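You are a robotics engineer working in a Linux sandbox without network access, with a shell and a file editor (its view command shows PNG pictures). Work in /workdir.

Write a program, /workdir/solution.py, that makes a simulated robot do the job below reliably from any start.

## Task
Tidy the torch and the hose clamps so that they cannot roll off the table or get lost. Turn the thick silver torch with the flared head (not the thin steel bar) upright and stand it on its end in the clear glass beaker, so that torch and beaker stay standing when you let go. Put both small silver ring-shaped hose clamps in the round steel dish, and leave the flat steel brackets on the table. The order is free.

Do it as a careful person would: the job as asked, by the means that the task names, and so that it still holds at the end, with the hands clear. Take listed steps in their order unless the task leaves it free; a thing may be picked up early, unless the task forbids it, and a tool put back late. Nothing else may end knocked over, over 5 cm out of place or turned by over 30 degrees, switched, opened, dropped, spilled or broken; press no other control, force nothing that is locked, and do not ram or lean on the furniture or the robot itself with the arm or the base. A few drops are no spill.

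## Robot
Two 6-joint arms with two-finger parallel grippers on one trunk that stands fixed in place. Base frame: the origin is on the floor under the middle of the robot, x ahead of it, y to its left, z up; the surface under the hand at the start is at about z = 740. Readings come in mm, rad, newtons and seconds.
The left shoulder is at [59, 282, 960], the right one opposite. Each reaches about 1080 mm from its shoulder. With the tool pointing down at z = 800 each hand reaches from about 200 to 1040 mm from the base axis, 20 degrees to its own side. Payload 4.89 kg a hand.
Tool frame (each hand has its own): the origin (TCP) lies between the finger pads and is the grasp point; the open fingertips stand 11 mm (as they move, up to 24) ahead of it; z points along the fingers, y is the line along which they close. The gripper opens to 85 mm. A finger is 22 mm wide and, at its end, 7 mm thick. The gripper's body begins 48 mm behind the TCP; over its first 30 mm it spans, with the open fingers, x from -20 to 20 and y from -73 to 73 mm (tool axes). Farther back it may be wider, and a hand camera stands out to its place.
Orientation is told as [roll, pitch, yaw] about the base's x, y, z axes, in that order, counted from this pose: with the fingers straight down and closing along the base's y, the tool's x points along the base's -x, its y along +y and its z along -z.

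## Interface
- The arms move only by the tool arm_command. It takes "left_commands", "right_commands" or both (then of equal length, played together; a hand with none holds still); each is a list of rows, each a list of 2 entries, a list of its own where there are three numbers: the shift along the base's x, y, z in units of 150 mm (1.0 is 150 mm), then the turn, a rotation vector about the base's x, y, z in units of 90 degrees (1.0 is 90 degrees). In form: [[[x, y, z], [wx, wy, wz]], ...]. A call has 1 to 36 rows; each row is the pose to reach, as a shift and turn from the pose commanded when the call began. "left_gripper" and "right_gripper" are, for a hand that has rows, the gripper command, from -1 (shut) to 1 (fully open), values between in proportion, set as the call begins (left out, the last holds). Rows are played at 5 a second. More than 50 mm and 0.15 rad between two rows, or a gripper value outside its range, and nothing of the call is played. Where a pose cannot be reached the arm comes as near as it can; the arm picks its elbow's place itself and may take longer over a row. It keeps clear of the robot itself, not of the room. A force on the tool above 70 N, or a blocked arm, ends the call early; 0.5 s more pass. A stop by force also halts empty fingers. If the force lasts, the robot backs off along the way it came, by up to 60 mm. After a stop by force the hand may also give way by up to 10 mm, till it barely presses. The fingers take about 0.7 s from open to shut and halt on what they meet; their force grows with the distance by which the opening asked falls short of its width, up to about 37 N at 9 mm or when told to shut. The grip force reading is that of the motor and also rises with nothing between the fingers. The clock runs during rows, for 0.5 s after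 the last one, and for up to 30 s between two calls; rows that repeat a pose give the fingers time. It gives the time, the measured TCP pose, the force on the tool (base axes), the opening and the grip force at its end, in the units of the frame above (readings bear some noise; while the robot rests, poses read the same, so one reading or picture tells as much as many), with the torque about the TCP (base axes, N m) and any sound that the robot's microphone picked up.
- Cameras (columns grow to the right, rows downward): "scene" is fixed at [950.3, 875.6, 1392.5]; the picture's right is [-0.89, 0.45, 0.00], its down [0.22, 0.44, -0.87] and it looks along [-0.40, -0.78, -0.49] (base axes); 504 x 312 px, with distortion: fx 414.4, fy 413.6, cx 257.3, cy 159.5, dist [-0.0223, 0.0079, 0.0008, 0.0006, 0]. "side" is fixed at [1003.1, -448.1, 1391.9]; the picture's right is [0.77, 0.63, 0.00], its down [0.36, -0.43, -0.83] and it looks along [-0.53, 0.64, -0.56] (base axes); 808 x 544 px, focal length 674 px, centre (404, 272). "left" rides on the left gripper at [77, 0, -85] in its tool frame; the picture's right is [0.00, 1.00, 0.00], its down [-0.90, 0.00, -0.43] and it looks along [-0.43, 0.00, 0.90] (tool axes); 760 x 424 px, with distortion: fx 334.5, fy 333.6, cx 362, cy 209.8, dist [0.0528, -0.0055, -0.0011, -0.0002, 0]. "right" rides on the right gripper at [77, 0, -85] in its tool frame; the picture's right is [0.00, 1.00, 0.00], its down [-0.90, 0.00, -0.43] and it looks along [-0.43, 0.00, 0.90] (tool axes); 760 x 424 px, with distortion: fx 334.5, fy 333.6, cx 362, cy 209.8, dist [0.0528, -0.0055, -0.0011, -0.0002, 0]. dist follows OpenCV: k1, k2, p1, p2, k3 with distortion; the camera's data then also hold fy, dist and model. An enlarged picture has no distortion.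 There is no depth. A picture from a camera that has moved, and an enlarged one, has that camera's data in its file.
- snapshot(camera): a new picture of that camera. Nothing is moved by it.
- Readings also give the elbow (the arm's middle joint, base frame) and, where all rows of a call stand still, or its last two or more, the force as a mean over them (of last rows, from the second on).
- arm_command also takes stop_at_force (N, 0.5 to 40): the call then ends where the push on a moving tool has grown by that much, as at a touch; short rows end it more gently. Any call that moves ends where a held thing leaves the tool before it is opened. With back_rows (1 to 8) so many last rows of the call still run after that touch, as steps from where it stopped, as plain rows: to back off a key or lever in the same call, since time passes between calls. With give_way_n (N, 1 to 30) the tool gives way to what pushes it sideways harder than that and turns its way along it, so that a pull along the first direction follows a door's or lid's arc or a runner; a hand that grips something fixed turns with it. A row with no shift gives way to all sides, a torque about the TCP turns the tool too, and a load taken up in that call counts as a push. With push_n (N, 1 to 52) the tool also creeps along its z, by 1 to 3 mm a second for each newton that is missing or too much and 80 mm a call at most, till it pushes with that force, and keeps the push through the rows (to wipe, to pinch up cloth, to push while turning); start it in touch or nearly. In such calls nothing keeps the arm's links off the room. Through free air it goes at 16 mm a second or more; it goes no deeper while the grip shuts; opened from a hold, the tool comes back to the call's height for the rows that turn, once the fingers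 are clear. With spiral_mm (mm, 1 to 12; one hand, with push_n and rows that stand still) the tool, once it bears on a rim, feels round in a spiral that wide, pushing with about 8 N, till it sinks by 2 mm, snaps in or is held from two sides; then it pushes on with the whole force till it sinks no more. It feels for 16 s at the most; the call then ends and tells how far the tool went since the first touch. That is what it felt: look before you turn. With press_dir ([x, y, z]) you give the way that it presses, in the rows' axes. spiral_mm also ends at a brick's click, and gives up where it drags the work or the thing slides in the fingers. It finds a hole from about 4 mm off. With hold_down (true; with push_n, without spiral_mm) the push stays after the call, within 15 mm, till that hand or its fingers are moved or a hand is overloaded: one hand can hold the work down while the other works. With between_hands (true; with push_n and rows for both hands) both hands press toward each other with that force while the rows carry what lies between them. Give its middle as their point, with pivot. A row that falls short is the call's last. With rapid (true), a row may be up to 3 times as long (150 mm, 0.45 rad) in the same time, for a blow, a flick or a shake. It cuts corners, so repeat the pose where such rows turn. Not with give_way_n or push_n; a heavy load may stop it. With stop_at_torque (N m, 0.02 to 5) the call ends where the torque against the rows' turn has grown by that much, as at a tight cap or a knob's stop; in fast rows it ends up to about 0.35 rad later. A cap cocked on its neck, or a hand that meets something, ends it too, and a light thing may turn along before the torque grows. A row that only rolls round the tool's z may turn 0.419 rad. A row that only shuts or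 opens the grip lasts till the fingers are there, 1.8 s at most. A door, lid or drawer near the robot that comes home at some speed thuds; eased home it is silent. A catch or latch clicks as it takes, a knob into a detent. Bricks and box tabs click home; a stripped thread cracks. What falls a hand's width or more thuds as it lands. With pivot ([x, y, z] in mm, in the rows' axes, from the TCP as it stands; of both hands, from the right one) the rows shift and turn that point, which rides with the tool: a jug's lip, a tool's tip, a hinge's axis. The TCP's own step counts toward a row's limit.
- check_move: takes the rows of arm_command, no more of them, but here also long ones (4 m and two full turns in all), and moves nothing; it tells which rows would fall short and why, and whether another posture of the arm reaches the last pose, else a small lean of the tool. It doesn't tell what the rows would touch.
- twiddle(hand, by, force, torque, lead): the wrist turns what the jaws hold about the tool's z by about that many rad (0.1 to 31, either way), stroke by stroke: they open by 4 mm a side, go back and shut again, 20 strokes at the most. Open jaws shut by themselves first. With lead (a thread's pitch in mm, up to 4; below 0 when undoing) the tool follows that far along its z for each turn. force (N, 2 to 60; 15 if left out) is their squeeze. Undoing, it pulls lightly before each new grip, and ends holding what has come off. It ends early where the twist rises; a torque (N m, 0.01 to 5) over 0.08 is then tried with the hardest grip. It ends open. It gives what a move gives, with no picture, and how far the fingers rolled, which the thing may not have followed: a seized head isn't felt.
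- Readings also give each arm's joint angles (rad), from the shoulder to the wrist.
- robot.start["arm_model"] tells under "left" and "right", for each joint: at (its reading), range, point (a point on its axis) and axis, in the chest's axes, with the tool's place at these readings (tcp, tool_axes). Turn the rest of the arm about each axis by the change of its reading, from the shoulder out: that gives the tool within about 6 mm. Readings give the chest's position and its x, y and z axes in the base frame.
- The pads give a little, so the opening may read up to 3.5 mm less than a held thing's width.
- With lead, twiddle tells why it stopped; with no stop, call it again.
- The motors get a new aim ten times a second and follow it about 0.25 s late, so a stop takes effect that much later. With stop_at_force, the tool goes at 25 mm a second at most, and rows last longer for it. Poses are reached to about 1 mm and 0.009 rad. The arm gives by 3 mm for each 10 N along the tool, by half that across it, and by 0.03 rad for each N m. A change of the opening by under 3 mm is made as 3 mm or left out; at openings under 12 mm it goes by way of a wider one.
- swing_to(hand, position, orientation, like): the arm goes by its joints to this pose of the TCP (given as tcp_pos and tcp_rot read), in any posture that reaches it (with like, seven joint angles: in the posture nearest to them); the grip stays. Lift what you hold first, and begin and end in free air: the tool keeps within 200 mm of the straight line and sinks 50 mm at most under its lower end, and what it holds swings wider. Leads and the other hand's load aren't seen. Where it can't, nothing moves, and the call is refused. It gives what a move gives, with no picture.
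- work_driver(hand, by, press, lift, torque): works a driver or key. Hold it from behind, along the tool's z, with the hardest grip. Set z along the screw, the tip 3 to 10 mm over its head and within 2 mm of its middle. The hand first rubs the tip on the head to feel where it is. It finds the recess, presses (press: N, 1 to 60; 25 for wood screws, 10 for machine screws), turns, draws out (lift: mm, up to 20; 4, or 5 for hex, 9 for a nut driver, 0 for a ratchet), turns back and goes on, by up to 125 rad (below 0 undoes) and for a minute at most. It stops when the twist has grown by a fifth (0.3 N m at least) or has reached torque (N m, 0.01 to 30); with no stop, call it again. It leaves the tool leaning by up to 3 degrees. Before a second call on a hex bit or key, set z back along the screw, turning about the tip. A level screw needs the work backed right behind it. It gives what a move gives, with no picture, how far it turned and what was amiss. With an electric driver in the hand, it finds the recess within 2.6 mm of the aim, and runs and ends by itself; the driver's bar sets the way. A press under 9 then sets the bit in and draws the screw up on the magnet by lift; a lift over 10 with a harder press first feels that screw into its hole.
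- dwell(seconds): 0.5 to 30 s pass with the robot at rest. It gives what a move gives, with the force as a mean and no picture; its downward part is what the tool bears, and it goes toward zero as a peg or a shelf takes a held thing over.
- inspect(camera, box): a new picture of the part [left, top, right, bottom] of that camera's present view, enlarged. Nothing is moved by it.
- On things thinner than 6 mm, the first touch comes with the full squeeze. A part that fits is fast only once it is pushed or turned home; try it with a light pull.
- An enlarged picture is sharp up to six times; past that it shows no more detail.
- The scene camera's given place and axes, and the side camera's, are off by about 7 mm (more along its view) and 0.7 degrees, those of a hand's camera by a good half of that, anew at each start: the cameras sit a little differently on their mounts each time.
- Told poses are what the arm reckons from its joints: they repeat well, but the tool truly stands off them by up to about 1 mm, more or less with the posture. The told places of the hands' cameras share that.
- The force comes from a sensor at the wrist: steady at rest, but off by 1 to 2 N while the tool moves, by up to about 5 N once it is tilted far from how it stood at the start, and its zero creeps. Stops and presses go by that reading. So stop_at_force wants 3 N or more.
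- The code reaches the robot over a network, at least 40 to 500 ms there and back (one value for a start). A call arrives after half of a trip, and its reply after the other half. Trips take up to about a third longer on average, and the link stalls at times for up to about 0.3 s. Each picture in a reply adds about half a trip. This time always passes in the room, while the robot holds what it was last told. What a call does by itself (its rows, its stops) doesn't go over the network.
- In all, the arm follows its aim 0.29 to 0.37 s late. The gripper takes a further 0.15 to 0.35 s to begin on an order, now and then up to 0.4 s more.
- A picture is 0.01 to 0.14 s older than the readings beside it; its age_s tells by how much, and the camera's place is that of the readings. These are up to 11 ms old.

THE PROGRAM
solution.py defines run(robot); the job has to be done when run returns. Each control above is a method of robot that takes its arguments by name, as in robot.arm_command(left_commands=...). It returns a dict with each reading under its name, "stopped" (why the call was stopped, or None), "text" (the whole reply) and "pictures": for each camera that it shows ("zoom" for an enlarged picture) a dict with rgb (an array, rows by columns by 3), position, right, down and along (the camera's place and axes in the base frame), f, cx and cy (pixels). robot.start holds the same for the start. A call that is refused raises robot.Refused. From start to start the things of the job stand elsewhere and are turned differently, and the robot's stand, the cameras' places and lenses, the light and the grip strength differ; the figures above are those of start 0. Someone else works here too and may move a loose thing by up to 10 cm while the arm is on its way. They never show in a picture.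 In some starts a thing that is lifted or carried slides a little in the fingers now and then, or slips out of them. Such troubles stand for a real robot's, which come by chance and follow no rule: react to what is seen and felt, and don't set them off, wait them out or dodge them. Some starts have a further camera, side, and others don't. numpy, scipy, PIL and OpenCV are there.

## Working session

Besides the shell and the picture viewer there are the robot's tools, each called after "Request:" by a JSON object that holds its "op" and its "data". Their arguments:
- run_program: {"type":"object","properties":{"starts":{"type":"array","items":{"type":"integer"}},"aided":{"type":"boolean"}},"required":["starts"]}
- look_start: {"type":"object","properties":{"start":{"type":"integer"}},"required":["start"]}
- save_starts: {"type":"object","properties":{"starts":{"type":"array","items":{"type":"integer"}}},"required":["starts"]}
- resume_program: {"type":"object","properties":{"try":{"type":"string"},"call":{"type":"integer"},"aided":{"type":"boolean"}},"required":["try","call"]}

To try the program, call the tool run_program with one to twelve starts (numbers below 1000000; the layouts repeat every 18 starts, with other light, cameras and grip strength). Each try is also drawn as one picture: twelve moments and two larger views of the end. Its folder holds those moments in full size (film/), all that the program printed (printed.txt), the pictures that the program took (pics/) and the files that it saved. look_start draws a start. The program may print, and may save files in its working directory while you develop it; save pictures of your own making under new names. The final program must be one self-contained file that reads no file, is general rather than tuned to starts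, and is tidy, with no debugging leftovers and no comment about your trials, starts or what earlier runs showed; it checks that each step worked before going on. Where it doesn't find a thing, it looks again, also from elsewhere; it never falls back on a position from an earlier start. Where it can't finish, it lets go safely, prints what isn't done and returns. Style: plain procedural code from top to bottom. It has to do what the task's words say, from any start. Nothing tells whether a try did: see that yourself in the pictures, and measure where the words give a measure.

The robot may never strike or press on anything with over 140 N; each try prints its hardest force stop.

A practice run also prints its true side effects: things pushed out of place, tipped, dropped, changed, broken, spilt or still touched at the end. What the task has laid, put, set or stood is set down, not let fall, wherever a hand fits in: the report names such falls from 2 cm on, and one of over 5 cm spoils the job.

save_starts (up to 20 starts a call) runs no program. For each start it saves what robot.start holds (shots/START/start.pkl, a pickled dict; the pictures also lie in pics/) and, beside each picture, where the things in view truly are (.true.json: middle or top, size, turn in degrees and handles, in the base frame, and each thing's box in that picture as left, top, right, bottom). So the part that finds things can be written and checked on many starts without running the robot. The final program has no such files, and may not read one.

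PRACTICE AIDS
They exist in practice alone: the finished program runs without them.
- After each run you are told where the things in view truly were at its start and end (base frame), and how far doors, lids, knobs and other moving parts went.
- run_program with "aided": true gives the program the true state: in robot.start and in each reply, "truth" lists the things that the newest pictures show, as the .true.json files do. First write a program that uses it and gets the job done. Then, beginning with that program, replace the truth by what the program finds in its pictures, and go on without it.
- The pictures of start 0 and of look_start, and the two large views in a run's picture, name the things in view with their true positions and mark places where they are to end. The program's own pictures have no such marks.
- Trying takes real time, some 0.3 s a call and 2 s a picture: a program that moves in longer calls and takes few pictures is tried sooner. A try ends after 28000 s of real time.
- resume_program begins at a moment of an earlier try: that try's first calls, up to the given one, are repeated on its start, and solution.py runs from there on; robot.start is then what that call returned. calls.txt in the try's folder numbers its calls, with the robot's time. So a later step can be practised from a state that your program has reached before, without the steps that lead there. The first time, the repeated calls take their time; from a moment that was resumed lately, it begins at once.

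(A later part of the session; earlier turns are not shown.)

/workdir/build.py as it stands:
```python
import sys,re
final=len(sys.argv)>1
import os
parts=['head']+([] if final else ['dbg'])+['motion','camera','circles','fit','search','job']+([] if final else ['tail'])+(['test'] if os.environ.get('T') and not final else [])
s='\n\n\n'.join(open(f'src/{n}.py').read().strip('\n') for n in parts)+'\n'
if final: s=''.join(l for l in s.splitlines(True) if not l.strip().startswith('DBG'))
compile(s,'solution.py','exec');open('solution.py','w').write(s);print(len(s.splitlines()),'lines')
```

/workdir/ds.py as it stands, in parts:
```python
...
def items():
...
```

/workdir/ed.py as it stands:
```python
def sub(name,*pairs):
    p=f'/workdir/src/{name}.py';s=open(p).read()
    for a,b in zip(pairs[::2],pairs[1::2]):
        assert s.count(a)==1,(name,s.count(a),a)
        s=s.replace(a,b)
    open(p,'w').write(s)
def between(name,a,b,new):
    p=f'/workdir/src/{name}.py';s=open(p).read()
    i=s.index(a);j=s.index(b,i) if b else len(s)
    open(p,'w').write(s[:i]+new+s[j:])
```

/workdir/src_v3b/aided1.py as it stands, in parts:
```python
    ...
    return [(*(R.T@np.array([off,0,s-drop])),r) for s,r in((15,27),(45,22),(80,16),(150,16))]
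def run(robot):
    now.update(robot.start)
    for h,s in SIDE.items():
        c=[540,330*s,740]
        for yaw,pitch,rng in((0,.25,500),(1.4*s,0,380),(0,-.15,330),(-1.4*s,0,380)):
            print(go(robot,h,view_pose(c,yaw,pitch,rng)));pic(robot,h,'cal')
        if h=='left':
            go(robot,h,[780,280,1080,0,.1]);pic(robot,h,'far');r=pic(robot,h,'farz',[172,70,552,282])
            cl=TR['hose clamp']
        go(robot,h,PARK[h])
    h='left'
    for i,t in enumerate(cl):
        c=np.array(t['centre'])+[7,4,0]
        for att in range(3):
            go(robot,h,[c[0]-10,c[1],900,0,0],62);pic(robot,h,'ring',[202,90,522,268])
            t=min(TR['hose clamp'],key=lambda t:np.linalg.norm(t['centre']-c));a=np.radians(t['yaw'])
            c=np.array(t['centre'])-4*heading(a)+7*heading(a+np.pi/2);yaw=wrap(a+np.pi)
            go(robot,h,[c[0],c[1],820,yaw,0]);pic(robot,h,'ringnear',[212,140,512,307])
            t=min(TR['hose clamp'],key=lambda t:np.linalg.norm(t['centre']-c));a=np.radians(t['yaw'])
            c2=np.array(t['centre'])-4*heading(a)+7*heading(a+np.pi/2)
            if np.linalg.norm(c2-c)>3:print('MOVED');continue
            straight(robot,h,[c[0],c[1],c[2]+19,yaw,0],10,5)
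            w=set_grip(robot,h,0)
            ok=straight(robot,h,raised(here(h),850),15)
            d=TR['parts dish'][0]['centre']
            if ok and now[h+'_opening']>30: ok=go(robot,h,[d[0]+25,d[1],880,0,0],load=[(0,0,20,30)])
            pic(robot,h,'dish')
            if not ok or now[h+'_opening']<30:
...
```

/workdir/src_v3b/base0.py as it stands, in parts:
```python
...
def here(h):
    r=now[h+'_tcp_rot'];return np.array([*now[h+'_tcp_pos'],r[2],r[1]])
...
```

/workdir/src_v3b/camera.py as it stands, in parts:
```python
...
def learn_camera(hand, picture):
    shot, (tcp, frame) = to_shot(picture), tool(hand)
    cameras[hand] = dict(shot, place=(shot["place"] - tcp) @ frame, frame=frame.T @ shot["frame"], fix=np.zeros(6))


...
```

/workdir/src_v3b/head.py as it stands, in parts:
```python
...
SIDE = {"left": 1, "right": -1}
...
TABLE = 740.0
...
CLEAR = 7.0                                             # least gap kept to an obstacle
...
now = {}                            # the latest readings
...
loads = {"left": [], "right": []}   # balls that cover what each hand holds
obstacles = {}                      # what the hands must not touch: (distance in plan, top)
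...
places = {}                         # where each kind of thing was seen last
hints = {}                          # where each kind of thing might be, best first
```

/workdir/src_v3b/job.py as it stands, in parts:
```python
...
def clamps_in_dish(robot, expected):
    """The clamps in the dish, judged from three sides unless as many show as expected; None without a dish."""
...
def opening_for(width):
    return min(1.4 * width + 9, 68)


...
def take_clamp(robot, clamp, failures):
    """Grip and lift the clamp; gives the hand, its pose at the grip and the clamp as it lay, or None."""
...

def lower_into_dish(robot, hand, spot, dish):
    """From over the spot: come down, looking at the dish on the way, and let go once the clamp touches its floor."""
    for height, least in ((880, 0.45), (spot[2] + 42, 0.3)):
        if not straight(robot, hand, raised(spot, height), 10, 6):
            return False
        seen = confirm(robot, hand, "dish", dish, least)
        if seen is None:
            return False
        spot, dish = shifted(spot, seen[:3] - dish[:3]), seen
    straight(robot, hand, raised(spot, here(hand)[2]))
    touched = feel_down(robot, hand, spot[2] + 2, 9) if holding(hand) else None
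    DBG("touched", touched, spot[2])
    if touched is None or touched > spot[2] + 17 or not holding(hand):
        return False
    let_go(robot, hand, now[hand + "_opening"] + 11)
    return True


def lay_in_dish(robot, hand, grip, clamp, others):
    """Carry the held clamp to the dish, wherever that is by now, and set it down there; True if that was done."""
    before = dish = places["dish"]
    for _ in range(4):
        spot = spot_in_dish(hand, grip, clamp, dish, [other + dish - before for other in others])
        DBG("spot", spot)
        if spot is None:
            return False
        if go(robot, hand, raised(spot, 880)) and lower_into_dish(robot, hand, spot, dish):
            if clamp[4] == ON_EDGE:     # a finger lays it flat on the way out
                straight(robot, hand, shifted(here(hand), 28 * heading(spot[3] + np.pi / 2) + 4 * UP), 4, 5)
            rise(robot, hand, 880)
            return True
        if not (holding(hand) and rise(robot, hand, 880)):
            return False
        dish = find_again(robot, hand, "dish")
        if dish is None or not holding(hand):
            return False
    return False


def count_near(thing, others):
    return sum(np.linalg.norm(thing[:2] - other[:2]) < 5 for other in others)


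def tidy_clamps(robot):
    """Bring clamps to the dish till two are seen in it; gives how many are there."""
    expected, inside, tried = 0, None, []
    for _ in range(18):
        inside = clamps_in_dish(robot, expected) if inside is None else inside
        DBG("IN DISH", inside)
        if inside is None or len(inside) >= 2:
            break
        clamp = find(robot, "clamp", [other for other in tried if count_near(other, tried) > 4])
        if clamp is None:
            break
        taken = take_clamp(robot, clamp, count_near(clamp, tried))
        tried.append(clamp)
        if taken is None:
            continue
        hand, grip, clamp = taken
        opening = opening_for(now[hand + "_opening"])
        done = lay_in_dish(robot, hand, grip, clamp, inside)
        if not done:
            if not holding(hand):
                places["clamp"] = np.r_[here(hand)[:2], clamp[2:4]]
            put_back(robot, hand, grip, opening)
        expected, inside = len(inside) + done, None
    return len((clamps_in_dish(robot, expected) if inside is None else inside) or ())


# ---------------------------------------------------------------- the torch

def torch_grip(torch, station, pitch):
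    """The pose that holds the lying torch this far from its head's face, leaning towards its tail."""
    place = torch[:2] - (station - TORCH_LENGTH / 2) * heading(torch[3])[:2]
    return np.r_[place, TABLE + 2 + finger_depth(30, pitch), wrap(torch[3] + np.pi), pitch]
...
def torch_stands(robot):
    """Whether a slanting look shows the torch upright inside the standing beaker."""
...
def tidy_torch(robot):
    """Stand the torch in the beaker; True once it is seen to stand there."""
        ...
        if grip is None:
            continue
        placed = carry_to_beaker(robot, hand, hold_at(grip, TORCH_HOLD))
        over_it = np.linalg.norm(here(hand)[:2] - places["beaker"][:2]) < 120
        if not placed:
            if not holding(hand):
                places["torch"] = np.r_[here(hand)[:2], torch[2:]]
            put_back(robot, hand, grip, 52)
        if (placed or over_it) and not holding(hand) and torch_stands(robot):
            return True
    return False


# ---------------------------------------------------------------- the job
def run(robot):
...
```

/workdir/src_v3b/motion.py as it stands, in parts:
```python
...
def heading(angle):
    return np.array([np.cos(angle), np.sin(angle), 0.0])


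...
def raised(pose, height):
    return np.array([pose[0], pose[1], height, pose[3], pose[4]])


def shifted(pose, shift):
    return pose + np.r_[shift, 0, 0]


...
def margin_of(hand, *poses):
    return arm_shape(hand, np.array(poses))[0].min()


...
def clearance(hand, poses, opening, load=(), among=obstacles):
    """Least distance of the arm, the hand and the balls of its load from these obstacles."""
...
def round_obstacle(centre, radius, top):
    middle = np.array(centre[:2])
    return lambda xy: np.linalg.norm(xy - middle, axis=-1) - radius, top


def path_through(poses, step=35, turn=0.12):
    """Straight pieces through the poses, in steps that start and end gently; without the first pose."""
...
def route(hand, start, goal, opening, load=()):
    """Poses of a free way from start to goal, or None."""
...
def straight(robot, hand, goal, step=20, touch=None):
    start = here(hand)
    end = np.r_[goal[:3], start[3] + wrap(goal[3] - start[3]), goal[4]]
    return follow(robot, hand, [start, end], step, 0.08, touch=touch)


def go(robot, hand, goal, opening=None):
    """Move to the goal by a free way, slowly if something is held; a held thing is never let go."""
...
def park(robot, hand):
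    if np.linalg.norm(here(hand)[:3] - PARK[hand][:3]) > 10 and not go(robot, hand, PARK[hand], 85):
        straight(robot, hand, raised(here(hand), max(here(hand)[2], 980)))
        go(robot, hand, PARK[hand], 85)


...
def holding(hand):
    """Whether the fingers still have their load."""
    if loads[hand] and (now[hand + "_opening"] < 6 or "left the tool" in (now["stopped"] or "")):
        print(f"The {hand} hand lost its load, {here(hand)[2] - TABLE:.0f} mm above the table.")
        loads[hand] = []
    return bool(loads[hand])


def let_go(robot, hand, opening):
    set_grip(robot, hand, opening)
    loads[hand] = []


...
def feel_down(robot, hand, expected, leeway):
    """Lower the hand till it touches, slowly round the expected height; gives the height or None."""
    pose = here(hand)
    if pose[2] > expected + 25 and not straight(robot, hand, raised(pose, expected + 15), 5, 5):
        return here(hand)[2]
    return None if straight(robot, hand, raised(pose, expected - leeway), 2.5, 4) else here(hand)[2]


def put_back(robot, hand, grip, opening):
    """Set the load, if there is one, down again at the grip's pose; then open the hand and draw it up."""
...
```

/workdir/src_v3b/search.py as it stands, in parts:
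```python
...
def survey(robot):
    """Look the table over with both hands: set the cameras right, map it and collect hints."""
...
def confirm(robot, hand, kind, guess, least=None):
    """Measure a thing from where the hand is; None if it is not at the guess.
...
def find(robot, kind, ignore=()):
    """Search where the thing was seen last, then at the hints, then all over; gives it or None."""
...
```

```bash
cd /workdir && python - <<'E'
from ed import *
between('job','def lower_into_dish(','def lay_in_dish(','''def beside_dish(hand, low, dish):
    """A free pose next to the dish from which the hand can come in level to low; else low itself."""
    around = {name: obstacle for name, obstacle in {**obstacles, **clutter}.items() if name != "dish"}
    poses = [np.r_[dish[:2] + 120 * heading(angle)[:2], low[2:]] for angle in np.radians(np.arange(0, 360, 30))]
    for pose in sorted(poses, key=lambda pose: np.linalg.norm(pose[:2] - here(hand)[:2])):
        path = path_through([raised(pose, 880), pose, low], 20)
        if margin_of(hand, *path) > 0.04 and clearance(hand, path, 56, loads[hand], around) > CLEAR \\
                and route(hand, here(hand), raised(pose, 880), 56, loads[hand]):
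            return pose
    return low


def lower_into_dish(robot, hand, spot, dish):
    """Come in low over the dish's rim, look at the dish, and let go once the clamp touches its floor."""
    low = raised(spot, spot[2] + 42)
    beside = beside_dish(hand, low, dish)
    DBG("beside", beside, low)
    if not (go(robot, hand, raised(beside, 880)) and straight(robot, hand, beside, 10, 6)):
        return False
    for _ in range(2):
        seen = confirm(robot, hand, "dish", dish, 0.35) if straight(robot, hand, raised(spot, low[2]), 15) else None
        if seen is None:
            return False
        shift = seen[:3] - dish[:3]
        spot, dish = shifted(spot, shift), seen
        if np.linalg.norm(shift) < 5:
            break
    straight(robot, hand, raised(spot, low[2]))
    touched = feel_down(robot, hand, spot[2] + 2, 9) if holding(hand) else None
    DBG("touched", touched, spot[2])
    if touched is None or touched > spot[2] + 17 or not holding(hand):
        return False
    let_go(robot, hand, now[hand + "_opening"] + 11)
    return True


''')
sub('job','        if go(robot, hand, raised(spot, 880)) and lower_into_dish(robot, hand, spot, dish):','        if lower_into_dish(robot, hand, spot, dish):')
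between('job','def tidy_clamps(','# ---------------------------------------------------------------- the torch','''def tidy_clamps(robot):
    """Bring clamps to the dish till two are seen in it."""
    inside, tried = clamps_in_dish(robot, 0), []
    for _ in range(18):
        DBG("IN DISH", inside)
        if inside is None or len(inside) >= 2:
            break
        clamp = find(robot, "clamp", [other for other in tried if count_near(other, tried) > 4])
        if clamp is None:
            break
        taken = take_clamp(robot, clamp, count_near(clamp, tried))
        tried.append(clamp)
        if taken is None:
            continue
        hand, grip, clamp = taken
        opening = opening_for(now[hand + "_opening"])
        done = lay_in_dish(robot, hand, grip, clamp, inside)
        slipped = not (done or holding(hand))
        if slipped:
            places["clamp"] = np.r_[here(hand)[:2], clamp[2:4]]
        if not done:
            put_back(robot, hand, grip, opening)
        expected = len(inside) + done
        inside = clamps_in_dish(robot, expected)
        if slipped and len(inside or ()) > expected:
            faults.append("a hose clamp slipped into the dish instead of being set down")
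    if len(inside or ()) < 2:
        faults.append(f"only {len(inside or ())} of the 2 hose clamps could be seen in the dish")


''')
sub('job','''        if (placed or over_it) and not holding(hand) and torch_stands(robot):
            return True
''','''        if (placed or over_it) and not holding(hand) and torch_stands(robot):
            if not placed:
                faults.append("the torch slipped into the beaker instead of being set down")
            return True
''')
between('job','def run(robot):',None,'''def run(robot):
    now.update(robot.start)
    for memory in (obstacles, clutter, places, hints, faults):
        memory.clear()
    for hand in SIDE:
        loads[hand] = []
        learn_camera(hand, robot.start["pictures"][hand])
    survey(robot)
    find(robot, "beaker")
    tidy_clamps(robot)
    if not tidy_torch(robot):
        faults.append("the torch could not be seen standing in the beaker")
    for hand in SIDE:
        park(robot, hand)
    DBG("END", faults)
    for fault in faults:
        print(f"Not done as asked: {fault}.")
    if not faults:
        print("Done: both hose clamps lie in the dish and the torch stands in the beaker.")
''')
sub('head','''hints = {}                          # where each kind of thing might be, best first''','''hints = {}                          # where each kind of thing might be, best first
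faults = []                         # what has not been done as asked''')
E
python build.py
```

```text
1400 lines
```

```bash
cd /workdir && python - <<'E'
import glob,re,numpy as np
for f in sorted(glob.glob('runs/0*/dbg.txt')):
    if int(f.split('/')[1][:3])<6: continue
    L=open(f).read().splitlines()
    for i,l in enumerate(L):
        w=l.split()
        if w[1]=='dish' and ' mv ' in L[i-2]:
            z=eval(re.findall(r'\[[^\]]*\]',L[i-2])[1])[2]; s=float(w[-1])
            if z<890 and s<0.3: print(f.split('/')[1],w[0],z,s, [x for x in L[i+1:i+9] if ' dish ' in x][:1])
E
```

```text
009_start12 93.9 879.7 0.11 ['95.3 glance dish [[0.7400000095367432, [519.6, 89.5, 782.0, 0.0]]]']
009_start12 147.2 879.7 0.18 ['148.6 glance dish [[0.6499999761581421, [516.4, 88.54, 782.0, 0.0]]]']
009_start2 95.3 880.0 0.05 ['96.9 glance dish []']
009_start2 154.9 880.1 0.12 ['156.4 glance dish [[0.6299999952316284, [507.09, 371.83, 782.0, 0.0]]]']
009_start3 105.4 880.0 0.06 ['107.6 glance dish [[0.6200000047683716, [522.8, 276.25, 782.0, 0.0]]]']
009_start3 167.6 880.1 0.16 ['169.7 glance dish [[0.5799999833106995, [521.66, 275.53, 782.0, 0.0]]]']
009_start7 97.2 879.9 0.09 ['98.6 glance dish [[0.46000000834465027, [467.69, 650.76, 782.0, 0.0]]]']
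009_start7 150.7 879.9 0.19 ['152.2 glance dish [[0.5799999833106995, [467.86, 650.67, 782.0, 0.0]]]']
```

Request:
{"op": "run_program", "data": {"starts": [419811,427015,400000], "aided": false}}

```text
start 419811: the program ran to its end; ended at 239 s after 122 calls; force stops 0; side effects: none; picture: runs/023_start419811/film.png
truly, at the start (base frame, mm): torch middle [484.0, -193.0, 762.0], turned -75.0 degrees; measuring beaker middle [410.0, -368.0, 787.0], turned -16.0 degrees; hose clamp middle [819.0, 254.0, 750.0], turned -90.0 degrees; parts dish middle [395.0, 137.0, 761.0], turned 133.0 degrees; hose clamp middle [849.0, 189.0, 750.0], turned -90.0 degrees; plus key middle [666.0, 246.0, 785.0], slid to -0.0 (shut 0.0, open 2.0); power key middle [653.0, 244.0, 771.0], slid to -0.0 (shut 0.0, open 2.0); minus key middle [640.0, 242.0, 757.0], slid to -0.0 (shut 0.0, open 2.0); extension bar middle [450.0, -9.0, 749.0], turned 0.0 degrees; handlebar display middle [683.0, 219.0, 767.0], turned -90.0 degrees; display lead middle [673.0, 339.0, 752.0]; cut-off brake middle [718.0, -408.0, 756.0], turned -90.0 degrees; zip slider middle [708.0, 113.0, 765.0], slid to 0.0 (shut 0.0, open 197.0); throttle grip middle [755.0, 331.0, 760.0], turned to -0.0 degrees (shut 0.0, open 65.0)
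truly, at the end (base frame, mm): torch middle [411.0, -368.0, 826.0], turned 99.0 degrees; measuring beaker middle [410.0, -368.0, 787.0], turned -16.0 degrees; hose clamp middle [372.0, 114.0, 760.0], turned -111.0 degrees; parts dish middle [395.0, 137.0, 761.0], turned 133.0 degrees; hose clamp middle [400.0, 160.0, 760.0], turned -93.0 degrees; display lead middle [673.0, 339.0, 752.0]; plus key middle [666.0, 246.0, 785.0], slid to -0.0 (shut 0.0, open 2.0); power key middle [653.0, 244.0, 771.0], slid to -0.0 (shut 0.0, open 2.0)
truly, parts that move: plus key slides from 0 (shut) to 2 (open) mm: -0 at the start, -0 to -0 on the way, -0 at the end; power key slides from 0 (shut) to 2 (open) mm: -0 at the start, -0 to -0 on the way, -0 at the end; minus key slides from 0 (shut) to 2 (open) mm: -0 at the start, -0 to -0 on the way, -0 at the end; zip slider slides from 0 (shut) to 197 (open) mm: 0 at the start, 0 to 0 on the way, 0 at the end; throttle grip turns from 0 (shut) to 65 (open) degrees: -0 at the start, -0 to -0 on the way, -0 at the end; left clamp screw turns from 0 (shut) to 360 (open) degrees: 0 at the start, 0 to 0.3 on the way, 0.3 at the end; left clamp band turns from 0 (shut) to 15 (open) degrees: -0 at the start, -0 to -0 on the way, 0 at the end; right clamp screw turns from 0 (shut) to 360 (open) degrees: -0 at the start, -0 to 0.3 on the way, 0.3 at the end
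Done: both hose clamps lie in the dish and the torch stands in the beaker.

start 427015: the program ran to its end; ended at 328 s after 159 calls; force stops 0; side effects: none; picture: runs/023_start427015/film.png
truly, at the start (base frame, mm): torch middle [603.0, -420.0, 762.0], turned -103.0 degrees; measuring beaker middle [522.0, -611.0, 787.0], turned 43.0 degrees; hose clamp middle [869.0, 204.0, 750.0], turned -90.0 degrees; parts dish middle [480.0, 222.0, 761.0], turned 20.0 degrees; hose clamp middle [899.0, 139.0, 750.0], turned -90.0 degrees; cut-off brake middle [768.0, -458.0, 756.0], turned -90.0 degrees; plus key middle [716.0, 196.0, 785.0], slid to -0.0 (shut 0.0, open 2.0); power key middle [703.0, 194.0, 771.0], slid to -0.0 (shut 0.0, open 2.0); minus key middle [690.0, 192.0, 757.0], slid to -0.0 (shut 0.0, open 2.0); handlebar display middle [733.0, 169.0, 767.0], turned -90.0 degrees; cut-off lever middle [820.0, -531.0, 750.0], turned to -0.0 degrees (shut 0.0, open 26.0); zip slider middle [758.0, 63.0, 765.0], slid to 0.0 (shut 0.0, open 197.0); display lead middle [723.0, 289.0, 752.0]; brake lead middle [884.0, -463.0, 742.0]; throttle grip middle [805.0, 281.0, 760.0], turned to -0.0 degrees (shut 0.0, open 65.0); extension bar middle [500.0, -130.0, 749.0], turned 0.0 degrees
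truly, at the end (base frame, mm): torch middle [523.0, -612.0, 826.0], turned 83.0 degrees; measuring beaker middle [522.0, -611.0, 787.0], turned 43.0 degrees; hose clamp middle [455.0, 236.0, 760.0], turned -42.0 degrees; parts dish middle [480.0, 222.0, 761.0], turned 20.0 degrees; hose clamp middle [500.0, 212.0, 760.0], turned -94.0 degrees; left clamp band middle [466.0, 253.0, 760.0], turned to 0.0 degrees (shut 0.0, open 15.0); left clamp screw middle [464.0, 218.0, 760.0], turned to 0.4 degrees (shut 0.0, open 360.0); right clamp band middle [521.0, 214.0, 760.0], turned to -0.0 degrees (shut 0.0, open 15.0); right clamp screw middle [493.0, 194.0, 760.0], turned to -0.1 degrees (shut 0.0, open 360.0)
truly, parts that move: plus key slides from 0 (shut) to 2 (open) mm: -0 at the start, -0 to -0 on the way, -0 at the end; power key slides from 0 (shut) to 2 (open) mm: -0 at the start, -0 to -0 on the way, -0 at the end; minus key slides from 0 (shut) to 2 (open) mm: -0 at the start, -0 to -0 on the way, -0 at the end; cut-off lever turns from 0 (shut) to 26 (open) degrees: -0 at the start, -0 to -0 on the way, -0 at the end; zip slider slides from 0 (shut) to 197 (open) mm: 0 at the start, 0 to 0 on the way, 0 at the end; throttle grip turns from 0 (shut) to 65 (open) degrees: -0 at the start, -0 to -0 on the way, -0 at the end; left clamp screw turns from 0 (shut) to 360 (open) degrees: 0 at the start, 0 to 0.4 on the way, 0.4 at the end; left clamp band turns from 0 (shut) to 15 (open) degrees: -0 at the start, -0 to -0 on the way, 0 at the end
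The left hand lost its load, 114 mm above the table.
Done: both hose clamps lie in the dish and the torch stands in the beaker.

start 400000: the program ran to its end; ended at 233 s after 121 calls; force stops 0; side effects: none; picture: runs/023_start400000/film.png
truly, at the start (base frame, mm): torch middle [590.0, -206.0, 762.0], turned 87.0 degrees; measuring beaker middle [434.0, -528.0, 787.0], turned 7.0 degrees; hose clamp middle [919.0, 204.0, 750.0], turned -90.0 degrees; parts dish middle [530.0, 185.0, 761.0], turned 107.0 degrees; hose clamp middle [949.0, 139.0, 750.0], turned -90.0 degrees; plus key middle [766.0, 196.0, 785.0], slid to -0.0 (shut 0.0, open 2.0); power key middle [753.0, 194.0, 771.0], slid to -0.0 (shut 0.0, open 2.0); minus key middle [740.0, 192.0, 757.0], slid to -0.0 (shut 0.0, open 2.0); handlebar display middle [783.0, 169.0, 767.0], turned -90.0 degrees; extension bar middle [550.0, -6.0, 749.0], turned 0.0 degrees; display lead middle [773.0, 289.0, 752.0]; zip slider middle [808.0, 63.0, 765.0], slid to 0.0 (shut 0.0, open 197.0); throttle grip middle [855.0, 281.0, 760.0], turned to -0.0 degrees (shut 0.0, open 65.0); left clamp screw middle [913.0, 185.0, 750.0], turned to 0.0 degrees (shut 0.0, open 360.0)
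truly, at the end (base frame, mm): torch middle [435.0, -527.0, 826.0], turned -82.0 degrees; measuring beaker middle [434.0, -528.0, 787.0], turned 7.0 degrees; hose clamp middle [503.0, 167.0, 760.0], turned -119.0 degrees; parts dish middle [530.0, 185.0, 761.0], turned 107.0 degrees; hose clamp middle [542.0, 204.0, 760.0], turned -97.0 degrees; right clamp band middle [563.0, 205.0, 760.0], turned to 0.0 degrees (shut 0.0, open 15.0); right clamp screw middle [533.0, 187.0, 760.0], turned to 0.3 degrees (shut 0.0, open 360.0)
truly, parts that move: plus key slides from 0 (shut) to 2 (open) mm: -0 at the start, -0 to -0 on the way, -0 at the end; power key slides from 0 (shut) to 2 (open) mm: -0 at the start, -0 to -0 on the way, -0 at the end; minus key slides from 0 (shut) to 2 (open) mm: -0 at the start, -0 to -0 on the way, -0 at the end; zip slider slides from 0 (shut) to 197 (open) mm: 0 at the start, 0 to 0 on the way, 0 at the end; throttle grip turns from 0 (shut) to 65 (open) degrees: -0 at the start, -0 to -0 on the way, -0 at the end; left clamp screw turns from 0 (shut) to 360 (open) degrees: 0 at the start, 0 to 0.3 on the way, 0.3 at the end; left clamp band turns from 0 (shut) to 15 (open) degrees: -0 at the start, -0 to -0 on the way, 0 at the end; cut-off lever turns from 0 (shut) to 26 (open) degrees: -0 at the start, -0 to -0 on the way, -0 at the end
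Done: both hose clamps lie in the dish and the torch stands in the beaker.
```

```bash
cd /workdir && python ev.py '023_*' | cut -c1-200; for d in runs/023_*; do echo $d; grep -A9 " beside " $d/dbg.txt | grep -E " beside | dish \[| touched | mv " | cut -c1-125 | head -16; done | cut -c1-130 | head -40; python cl.py '023_*' >/dev/null; grep -n "clamp grip\|left the tool" runs/023_start427015/dbg.txt | cut -c1-150
```

```text
023_start400000 232.8 END [] grips 2 1 glances 11 | 
     hold -48/12/127:0.47 -49/12/125:0.43 -48/11/124:0.43 stands ['0.58'] touch [0, 0, 2]
023_start419811 238.7 END [] grips 2 1 glances 11 | 
     hold -48/11/125:0.43 -49/13/126:0.51 -49/14/126:0.52 stands ['0.5'] touch [0, 0, 2]
023_start427015 327.6 END [] grips 6 1 glances 14 | SLIP@94.1 [907.5, 141.7, 853.9] STOP@113.8 z775.9 STOP@135.9 z777.2
     hold -49/12/125:0.45 -46/10/124:0.52 -45/9/124:0.5 stands ['0.54'] touch [1, 1, 1]
runs/023_start400000
86.9 beside [545.08, 203.49, 823.4, 0.79, -0.38] [545.08, 203.49, 823.4, 0.79, -0.38]
91.9   mv left [545.08, 203.49, 880.0, 0.79, -0.38] [544.8, 203.9, 880.2] F [0.4, 0.5, 1.5] o 41.6  
95.3   mv left [545.08, 203.49, 823.4, 0.79, -0.38] [544.9, 203.3, 823.0] F [0.0, 0.8, 1.9] o 41.6  
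96.4   mv left [545.08, 203.49, 823.4, 0.79, -0.38] [545.0, 203.3, 822.9] F [-0.2, 0.2, 2.1] o 41.6  
96.4 dish [529.79, 183.72] 0.66
97.9   mv left [545.63, 202.85, 823.4, 0.79, -0.38] [546.0, 202.9, 823.9] F [-0.1, -0.1, 1.9] o 41.6  
100.5   mv left [546.0, 202.9, 798.4, 0.78, -0.39] [546.4, 203.0, 798.4] F [0.1, 0.7, 2.1] o 41.6  
103.2   mv left [546.0, 202.9, 774.4, 0.78, -0.39] [546.3, 202.9, 781.0] F [0.0, 0.6, 3.2] o 41.6 stopped in row 11 (left han
133.8 beside [589.05, 80.34, 820.91, 0.79, 0.0] [511.29, 167.9, 820.91, 0.79, 0.0]
138.4   mv left [589.05, 80.34, 880.0, 0.79, 0.0] [588.5, 80.2, 880.9] F [0.6, 0.2, 0.0] o 41.6  
141.9   mv left [589.05, 80.34, 820.91, 0.79, 0.0] [588.8, 80.0, 820.2] F [0.7, -0.3, 0.4] o 41.6  
144.9   mv left [511.29, 167.9, 820.91, 0.79, 0.0] [511.9, 168.0, 820.9] F [0.5, -0.3, -0.1] o 41.6  
144.9 dish [529.18, 183.3] 0.64
146.3   mv left [511.42, 166.94, 820.91, 0.79, 0.0] [511.2, 167.4, 820.9] F [0.5, 0.3, -0.2] o 41.6  
148.7   mv left [511.2, 167.4, 795.91, 0.78, 0.0] [511.1, 167.5, 796.3] F [-0.4, 0.3, 0.5] o 41.6  
151.4   mv left [511.2, 167.4, 771.91, 0.78, 0.0] [511.4, 167.1, 779.4] F [0.4, 0.0, 1.0] o 41.6 stopped in row 10 (left hand
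runs/023_start419811
87.6 beside [407.61, 165.39, 820.91, 1.05, 0.0] [407.61, 165.39, 820.91, 1.05, 0.0]
92.8   mv left [407.61, 165.39, 880.0, 1.05, 0.0] [407.8, 165.4, 880.1] F [0.4, -0.5, -0.3] o 40.8  
96.2   mv left [407.61, 165.39, 820.91, 1.05, 0.0] [407.4, 165.6, 821.0] F [0.4, -0.1, -0.5] o 40.8  
97.3   mv left [407.61, 165.39, 820.91, 1.05, 0.0] [407.3, 165.5, 820.9] F [0.2, -0.3, -0.6] o 40.8  
97.3 dish [394.58, 136.12] 0.47
98.8   mv left [409.11, 164.33, 820.91, 1.05, 0.0] [409.1, 164.1, 820.9] F [0.4, 0.2, -1.2] o 40.8  
101.1   mv left [409.1, 164.1, 795.91, 1.05, -0.0] [409.5, 164.0, 795.8] F [0.3, 0.0, -0.6] o 40.8  
103.7   mv left [409.1, 164.1, 771.91, 1.05, -0.0] [408.9, 164.1, 778.8] F [0.0, 0.2, 0.3] o 40.8 stopped in row 10 (left han
135.9 beside [380.6, 116.22, 820.91, 1.05, 0.0] [380.6, 116.22, 820.91, 1.05, 0.0]
141.3   mv left [380.6, 116.22, 880.0, 1.05, 0.0] [380.1, 117.0, 879.4] F [0.5, 0.2, -0.7] o 41.2  
144.7   mv left [380.6, 116.22, 820.91, 1.05, 0.0] [381.5, 115.6, 821.4] F [0.1, 0.2, 0.3] o 41.2  
145.8   mv left [380.6, 116.22, 820.91, 1.05, 0.0] [380.5, 116.1, 821.4] F [0.5, 0.1, -0.4] o 41.2  
145.8 dish [393.8, 135.55] 0.58
147.2   mv left [381.3, 115.01, 820.91, 1.05, 0.0] [381.4, 115.5, 820.1] F [0.2, 0.5, -1.0] o 41.2  
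149.5   mv left [381.4, 115.5, 795.91, 1.05, -0.0] [381.1, 115.7, 795.8] F [0.3, 0.2, -0.4] o 41.2  
152.1   mv left [381.4, 115.5, 771.91, 1.05, -0.0] [381.1, 115.6, 779.1] F [0.2, 0.7, 0.3] o 41.2 stopped in row 10 (left han
runs/023_start427015
167.9 beside [501.98, 194.58, 819.98, -0.26, 0.0] [501.98, 194.58, 819.98, -0.26, 0.0]
173.0   mv left [501.98, 194.58, 880.0, -0.26, 0.0] [502.0, 194.8, 880.1] F [1.5, -0.4, -0.1] o 13.6  
176.6   mv left [501.98, 194.58, 819.98, -0.26, 0.0] [502.5, 194.6, 820.0] F [0.6, -0.5, 0.3] o 13.2  
177.8   mv left [501.98, 194.58, 819.98, -0.26, 0.0] [501.8, 194.9, 820.0] F [0.7, -0.3, 0.1] o 13.2  
177.8 dish [480.62, 220.67] 0.64
75:76.8 clamp grip left [907.45, 141.23, 768.91, 1.15, 0.0] 41 True 6.32
85:94.1   mv left [907.5, 141.9, 860.0, 1.15, 0.0] [907.5, 141.7, 853.9] F [0.6, 0.2, -0.5] o 19.2 stopped in row 8 (left hand): the held thing left t
96:104.2 clamp grip left [910.85, 171.2, 771.4, 0.92, -0.38] 41 True 3.76
115:122.1 clamp grip left [915.21, 175.99, 768.91, -1.2, 0.0] 41 True -17.0
135:146.6 clamp grip left [912.68, 152.62, 767.98, -0.1, 0.0] 13 True 21.32
141:153.6 clamp grip left [906.68, 153.25, 767.98, -0.38, 0.0] 13 True 21.12
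190:201.0 clamp grip left [877.34, 208.29, 768.91, 1.4, 0.0] 41 True 9.36
```

```bash
cd /workdir && cp src/test.py src/test_drops.py && cat > src/test.py <<'E'
# practice harness: the mode comes from the place of the dish's x, so that each start tests one thing
_lay, _feel, _n = lay_in_dish, feel_down, [0]
def _mode():
    return _M.setdefault("m", {520: "drop", 530: "moved", 410: "pinch", 473: "moved_small", 468: "across"}[min((520, 530, 410, 473, 468), key=lambda x: abs(x - _dish()[0]) + abs({520: 365, 530: 185, 410: 348, 473: 91, 468: 648}[x] - _dish()[1]))])
def _dish():
    return places["dish"]
_M = {}
def lay_in_dish(robot, hand, grip, clamp, others):
    _n[0] += 1
    m = _mode()
    DBG("MODE", m)
    if m.startswith("moved"):
        off = np.array([[70, -60, 0, 0], [-85, 45, 0, 0]] if m == "moved" else [[14, -12, 0, 0], [-22, 25, 0, 0]])[_n[0] % 2]
        places["dish"] = places["dish"] + off
        obstacles["dish"] = round_obstacle(places["dish"], 78, TABLE + 43)
        others = [o + off for o in others]
    if m in ("pinch", "across"):
        for _ in range(3):
            now.update(robot.dwell(seconds=6)); DBG("dwell", now[hand + "_opening"], [(t["centre"], t["tilt"]) for t in now.get("truth", []) if t["name"] == "hose clamp"])
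    return _lay(robot, hand, grip, clamp, others)
def feel_down(robot, hand, expected, leeway):
    if _mode() == "drop" and _n[0] == 1 and np.linalg.norm(here(hand)[:2] - _dish()[:2]) < 70:
        let_go(robot, hand, 60)
        return None
    return _feel(robot, hand, expected, leeway)
_grips = clamp_grips
def clamp_grips(hand, clamp, failures):
    want = {"pinch": 13, "across": 46}.get(_mode())
    grips = _grips(hand, clamp, failures)
    return [g for g in grips if g[1] == want] if want and not failures else grips
def tidy_torch(robot):
    return True
E
T=1 python build.py
```

```text
1434 lines
```

Request:
{"op": "run_program", "data": {"starts": [425214,400000,401801,403602,405403], "aided": true}}

```text
start 425214: the program ran to its end; ended at 213 s after 109 calls; force stops 0; side effects: none; picture: runs/024_start425214/film.png
truly, at the start (base frame, mm): torch middle [410.0, 0.0, 762.0], turned -134.0 degrees; measuring beaker middle [591.0, 58.0, 787.0], turned -115.0 degrees; hose clamp middle [869.0, 204.0, 750.0], turned -90.0 degrees; parts dish middle [520.0, 365.0, 761.0], turned 143.0 degrees; hose clamp middle [899.0, 139.0, 750.0], turned -90.0 degrees; zip slider middle [758.0, 63.0, 765.0], slid to 0.0 (shut 0.0, open 197.0); case lid middle [868.0, -12.0, 780.0], turned to -0.0 degrees (shut 0.0, open 170.0); handlebar display middle [733.0, 169.0, 767.0], turned -90.0 degrees; display plug middle [725.0, 646.0, 744.0], turned 180.0 degrees; extension bar middle [500.0, 162.0, 749.0], turned 0.0 degrees; zip case middle [868.0, -12.0, 754.0], turned -78.0 degrees; plus key middle [716.0, 196.0, 785.0], slid to -0.0 (shut 0.0, open 2.0)
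truly, at the end (base frame, mm): torch middle [410.0, 0.0, 762.0], turned -134.0 degrees; measuring beaker middle [591.0, 58.0, 787.0], turned -115.0 degrees; hose clamp middle [513.0, 334.0, 760.0], turned -84.0 degrees; parts dish middle [520.0, 365.0, 761.0], turned 143.0 degrees; hose clamp middle [532.0, 397.0, 760.0], turned -89.0 degrees; right clamp screw middle [526.0, 378.0, 760.0], turned to 0.2 degrees (shut 0.0, open 360.0); right clamp band middle [552.0, 400.0, 760.0], turned to 0.0 degrees (shut 0.0, open 15.0); left clamp band middle [533.0, 339.0, 760.0], turned to 0.0 degrees (shut 0.0, open 15.0); left clamp screw middle [508.0, 315.0, 760.0], turned to 0.3 degrees (shut 0.0, open 360.0)
truly, parts that move: zip slider slides from 0 (shut) to 197 (open) mm: 0 at the start, 0 to 0 on the way, 0 at the end; case lid turns from 0 (shut) to 170 (open) degrees: -0 at the start, -0 to -0 on the way, -0 at the end; plus key slides from 0 (shut) to 2 (open) mm: -0 at the start, -0 to -0 on the way, -0 at the end; power key slides from 0 (shut) to 2 (open) mm: -0 at the start, -0 to -0 on the way, -0 at the end; minus key slides from 0 (shut) to 2 (open) mm: -0 at the start, -0 to -0 on the way, -0 at the end; throttle grip turns from 0 (shut) to 65 (open) degrees: -0 at the start, -0 to -0 on the way, -0 at the end; left clamp screw turns from 0 (shut) to 360 (open) degrees: 0 at the start, 0 to 0.3 on the way, 0.3 at the end; left clamp band turns from 0 (shut) to 15 (open) degrees: -0 at the start, -0 to -0 on the way, 0 at the end
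Not done as asked: a hose clamp slipped into the dish instead of being set down.

start 400000: the program ran to its end; ended at 202 s after 108 calls; force stops 0; side effects: none; picture: runs/024_start400000/film.png
truly, at the start (base frame, mm): torch middle [590.0, -206.0, 762.0], turned 87.0 degrees; measuring beaker middle [434.0, -528.0, 787.0], turned 7.0 degrees; hose clamp middle [919.0, 204.0, 750.0], turned -90.0 degrees; parts dish middle [530.0, 185.0, 761.0], turned 107.0 degrees; hose clamp middle [949.0, 139.0, 750.0], turned -90.0 degrees; plus key middle [766.0, 196.0, 785.0], slid to -0.0 (shut 0.0, open 2.0); power key middle [753.0, 194.0, 771.0], slid to -0.0 (shut 0.0, open 2.0); minus key middle [740.0, 192.0, 757.0], slid to -0.0 (shut 0.0, open 2.0); handlebar display middle [783.0, 169.0, 767.0], turned -90.0 degrees; extension bar middle [550.0, -6.0, 749.0], turned 0.0 degrees; display lead middle [773.0, 289.0, 752.0]; zip slider middle [808.0, 63.0, 765.0], slid to 0.0 (shut 0.0, open 197.0); throttle grip middle [855.0, 281.0, 760.0], turned to -0.0 degrees (shut 0.0, open 65.0); left clamp screw middle [913.0, 185.0, 750.0], turned to 0.0 degrees (shut 0.0, open 360.0)
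truly, at the end (base frame, mm): torch middle [590.0, -206.0, 762.0], turned 87.0 degrees; measuring beaker middle [434.0, -528.0, 787.0], turned 7.0 degrees; hose clamp middle [509.0, 161.0, 760.0], turned -96.0 degrees; parts dish middle [530.0, 185.0, 761.0], turned 107.0 degrees; hose clamp middle [543.0, 202.0, 760.0], turned -17.0 degrees; right clamp band middle [546.0, 222.0, 760.0], turned to -0.0 degrees (shut 0.0, open 15.0)
truly, parts that move: plus key slides from 0 (shut) to 2 (open) mm: -0 at the start, -0 to -0 on the way, -0 at the end; power key slides from 0 (shut) to 2 (open) mm: -0 at the start, -0 to -0 on the way, -0 at the end; minus key slides from 0 (shut) to 2 (open) mm: -0 at the start, -0 to -0 on the way, -0 at the end; zip slider slides from 0 (shut) to 197 (open) mm: 0 at the start, 0 to 0 on the way, 0 at the end; throttle grip turns from 0 (shut) to 65 (open) degrees: -0 at the start, -0 to -0 on the way, -0 at the end; left clamp screw turns from 0 (shut) to 360 (open) degrees: 0 at the start, 0 to 0.5 on the way, 0.5 at the end; left clamp band turns from 0 (shut) to 15 (open) degrees: -0 at the start, -0 to -0 on the way, 0 at the end; cut-off lever turns from 0 (shut) to 26 (open) degrees: -0 at the start, -0 to -0 on the way, -0 at the end
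Done: both hose clamps lie in the dish and the torch stands in the beaker.

start 401801: the program ran to its end; ended at 229 s after 93 calls; force stops 0; side effects: none; picture: runs/024_start401801/film.png
truly, at the start (base frame, mm): torch middle [597.0, -91.0, 762.0], turned 30.0 degrees; measuring beaker middle [610.0, -238.0, 787.0], turned 11.0 degrees; hose clamp middle [869.0, 304.0, 750.0], turned -90.0 degrees; parts dish middle [410.0, 348.0, 761.0], turned 82.0 degrees; hose clamp middle [899.0, 239.0, 750.0], turned -90.0 degrees; plus key middle [716.0, 296.0, 785.0], slid to -0.0 (shut 0.0, open 2.0); power key middle [703.0, 294.0, 771.0], slid to -0.0 (shut 0.0, open 2.0); display lead middle [723.0, 389.0, 752.0]; minus key middle [690.0, 293.0, 757.0], slid to -0.0 (shut 0.0, open 2.0); handlebar display middle [733.0, 269.0, 767.0], turned -90.0 degrees; throttle grip middle [804.0, 381.0, 760.0], turned to -0.0 degrees (shut 0.0, open 65.0); extension bar middle [500.0, 207.0, 749.0], turned 0.0 degrees; twist throttle middle [880.0, 385.0, 761.0], turned -78.0 degrees; zip slider middle [758.0, 163.0, 765.0], slid to 0.0 (shut 0.0, open 197.0); left clamp screw middle [863.0, 286.0, 750.0], turned to 0.0 degrees (shut 0.0, open 360.0)
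truly, at the end (base frame, mm): torch middle [597.0, -91.0, 762.0], turned 30.0 degrees; measuring beaker middle [610.0, -238.0, 787.0], turned 11.0 degrees; hose clamp middle [374.0, 346.0, 760.0], turned -86.0 degrees; parts dish middle [410.0, 348.0, 761.0], turned 82.0 degrees; hose clamp middle [429.0, 341.0, 760.0], turned -93.0 degrees; left clamp band middle [394.0, 350.0, 760.0], turned to -0.0 degrees (shut 0.0, open 15.0); right clamp band middle [450.0, 343.0, 760.0], turned to -0.0 degrees (shut 0.0, open 15.0); right clamp screw middle [422.0, 323.0, 760.0], turned to -0.1 degrees (shut 0.0, open 360.0); left clamp screw middle [369.0, 327.0, 760.0], turned to -0.0 degrees (shut 0.0, open 360.0); extension bar middle [500.0, 207.0, 749.0], turned 0.0 degrees
truly, parts that move: plus key slides from 0 (shut) to 2 (open) mm: -0 at the start, -0 to -0 on the way, -0 at the end; power key slides from 0 (shut) to 2 (open) mm: -0 at the start, -0 to -0 on the way, -0 at the end; minus key slides from 0 (shut) to 2 (open) mm: -0 at the start, -0 to -0 on the way, -0 at the end; throttle grip turns from 0 (shut) to 65 (open) degrees: -0 at the start, -0 to -0 on the way, -0 at the end; zip slider slides from 0 (shut) to 197 (open) mm: 0 at the start, 0 to 0 on the way, 0 at the end; left clamp screw turns from 0 (shut) to 360 (open) degrees: 0 at the start, -0.1 to 0 on the way, -0 at the end; case lid turns from 0 (shut) to 170 (open) degrees: -0 at the start, -0 to -0 on the way, -0 at the end; left clamp band turns from 0 (shut) to 15 (open) degrees: -0 at the start, -0 to -0 on the way, -0 at the end
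Done: both hose clamps lie in the dish and the torch stands in the beaker.

start 403602: the program ran to its end; ended at 249 s after 130 calls; force stops 0; side effects: none; picture: runs/024_start403602/film.png
truly, at the start (base frame, mm): torch middle [573.0, -164.0, 762.0], turned -34.0 degrees; measuring beaker middle [477.0, -596.0, 787.0], turned 113.0 degrees; hose clamp middle [869.0, 304.0, 750.0], turned -90.0 degrees; parts dish middle [473.0, 91.0, 761.0], turned 20.0 degrees; hose clamp middle [899.0, 239.0, 750.0], turned -90.0 degrees; plus key middle [716.0, 296.0, 785.0], slid to -0.0 (shut 0.0, open 2.0); power key middle [703.0, 294.0, 771.0], slid to -0.0 (shut 0.0, open 2.0); handlebar display middle [733.0, 269.0, 767.0], turned -90.0 degrees; minus key middle [690.0, 292.0, 757.0], slid to -0.0 (shut 0.0, open 2.0); zip slider middle [758.0, 163.0, 765.0], slid to 0.0 (shut 0.0, open 197.0); display lead middle [723.0, 389.0, 752.0]; throttle grip middle [805.0, 381.0, 760.0], turned to -0.0 degrees (shut 0.0, open 65.0); left clamp screw middle [863.0, 285.0, 750.0], turned to 0.0 degrees (shut 0.0, open 360.0); case lid middle [868.0, 88.0, 780.0], turned to -0.0 degrees (shut 0.0, open 170.0); extension bar middle [500.0, -52.0, 749.0], turned 0.0 degrees; right clamp screw middle [892.0, 220.0, 750.0], turned to -0.0 degrees (shut 0.0, open 360.0)
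truly, at the end (base frame, mm): torch middle [573.0, -164.0, 762.0], turned -34.0 degrees; measuring beaker middle [477.0, -596.0, 787.0], turned 113.0 degrees; hose clamp middle [460.0, 64.0, 760.0], turned 81.0 degrees; parts dish middle [473.0, 91.0, 761.0], turned 20.0 degrees; hose clamp middle [479.0, 115.0, 760.0], turned -91.0 degrees
truly, parts that move: plus key slides from 0 (shut) to 2 (open) mm: -0 at the start, -0 to -0 on the way, -0 at the end; power key slides from 0 (shut) to 2 (open) mm: -0 at the start, -0 to -0 on the way, -0 at the end; minus key slides from 0 (shut) to 2 (open) mm: -0 at the start, -0 to -0 on the way, -0 at the end; zip slider slides from 0 (shut) to 197 (open) mm: 0 at the start, 0 to 0 on the way, -0 at the end; throttle grip turns from 0 (shut) to 65 (open) degrees: -0 at the start, -0 to -0 on the way, -0 at the end; left clamp screw turns from 0 (shut) to 360 (open) degrees: 0 at the start, 0 to 0.4 on the way, 0.4 at the end; case lid turns from 0 (shut) to 170 (open) degrees: -0 at the start, -0 to -0 on the way, -0 at the end; right clamp screw turns from 0 (shut) to 360 (open) degrees: -0 at the start, -0 to 0.4 on the way, 0.4 at the end
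The left hand lost its load, 120 mm above the table.
The left hand lost its load, 140 mm above the table.
Done: both hose clamps lie in the dish and the torch stands in the beaker.

start 405403: the program ran to its end; ended at 287 s after 110 calls; force stops 0; side effects: none; picture: runs/024_start405403/film.png
truly, at the start (base frame, mm): torch middle [554.0, 76.0, 762.0], turned 171.0 degrees; measuring beaker middle [542.0, -58.0, 787.0], turned -32.0 degrees; hose clamp middle [819.0, 304.0, 750.0], turned -90.0 degrees; parts dish middle [468.0, 648.0, 761.0], turned 110.0 degrees; hose clamp middle [849.0, 239.0, 750.0], turned -90.0 degrees; zip slider middle [708.0, 163.0, 765.0], slid to 0.0 (shut 0.0, open 197.0); case lid middle [818.0, 88.0, 780.0], turned to -0.0 degrees (shut 0.0, open 170.0); plus key middle [666.0, 296.0, 785.0], slid to -0.0 (shut 0.0, open 2.0); display lead middle [673.0, 389.0, 752.0]; power key middle [653.0, 294.0, 771.0], slid to -0.0 (shut 0.0, open 2.0); minus key middle [640.0, 292.0, 757.0], slid to -0.0 (shut 0.0, open 2.0); handlebar display middle [683.0, 269.0, 767.0], turned -90.0 degrees; zip case middle [818.0, 88.0, 754.0], turned -78.0 degrees; extension bar middle [450.0, 293.0, 749.0], turned 0.0 degrees; throttle grip middle [755.0, 381.0, 760.0], turned to -0.0 degrees (shut 0.0, open 65.0)
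truly, at the end (base frame, mm): torch middle [554.0, 76.0, 762.0], turned 171.0 degrees; measuring beaker middle [542.0, -58.0, 787.0], turned -32.0 degrees; hose clamp middle [432.0, 657.0, 760.0], turned -98.0 degrees; parts dish middle [468.0, 648.0, 761.0], turned 110.0 degrees; hose clamp middle [486.0, 623.0, 760.0], turned -69.0 degrees; right clamp screw middle [486.0, 603.0, 760.0], turned to 0.3 degrees (shut 0.0, open 360.0); left clamp screw middle [423.0, 640.0, 760.0], turned to -0.0 degrees (shut 0.0, open 360.0); right clamp band middle [503.0, 633.0, 760.0], turned to 0.0 degrees (shut 0.0, open 15.0); left clamp band middle [452.0, 658.0, 760.0], turned to -0.0 degrees (shut 0.0, open 15.0); extension bar middle [450.0, 293.0, 749.0], turned 0.0 degrees; plus key middle [666.0, 296.0, 785.0], slid to -0.0 (shut 0.0, open 2.0); display lead middle [673.0, 389.0, 752.0]; power key middle [653.0, 294.0, 771.0], slid to -0.0 (shut 0.0, open 2.0); minus key middle [640.0, 292.0, 757.0], slid to -0.0 (shut 0.0, open 2.0)
truly, parts that move: zip slider slides from 0 (shut) to 197 (open) mm: 0 at the start, 0 to 0 on the way, 0 at the end; case lid turns from 0 (shut) to 170 (open) degrees: -0 at the start, -0 to -0 on the way, -0 at the end; plus key slides from 0 (shut) to 2 (open) mm: -0 at the start, -0 to -0 on the way, -0 at the end; power key slides from 0 (shut) to 2 (open) mm: -0 at the start, -0 to -0 on the way, -0 at the end; minus key slides from 0 (shut) to 2 (open) mm: -0 at the start, -0 to -0 on the way, -0 at the end; throttle grip turns from 0 (shut) to 65 (open) degrees: -0 at the start, -0 to -0 on the way, -0 at the end; left clamp screw turns from 0 (shut) to 360 (open) degrees: 0 at the start, -0.1 to 0 on the way, -0 at the end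; left clamp band turns from 0 (shut) to 15 (open) degrees: -0 at the start, -0 to -0 on the way, -0 at the end
Done: both hose clamps lie in the dish and the torch stands in the beaker.
```

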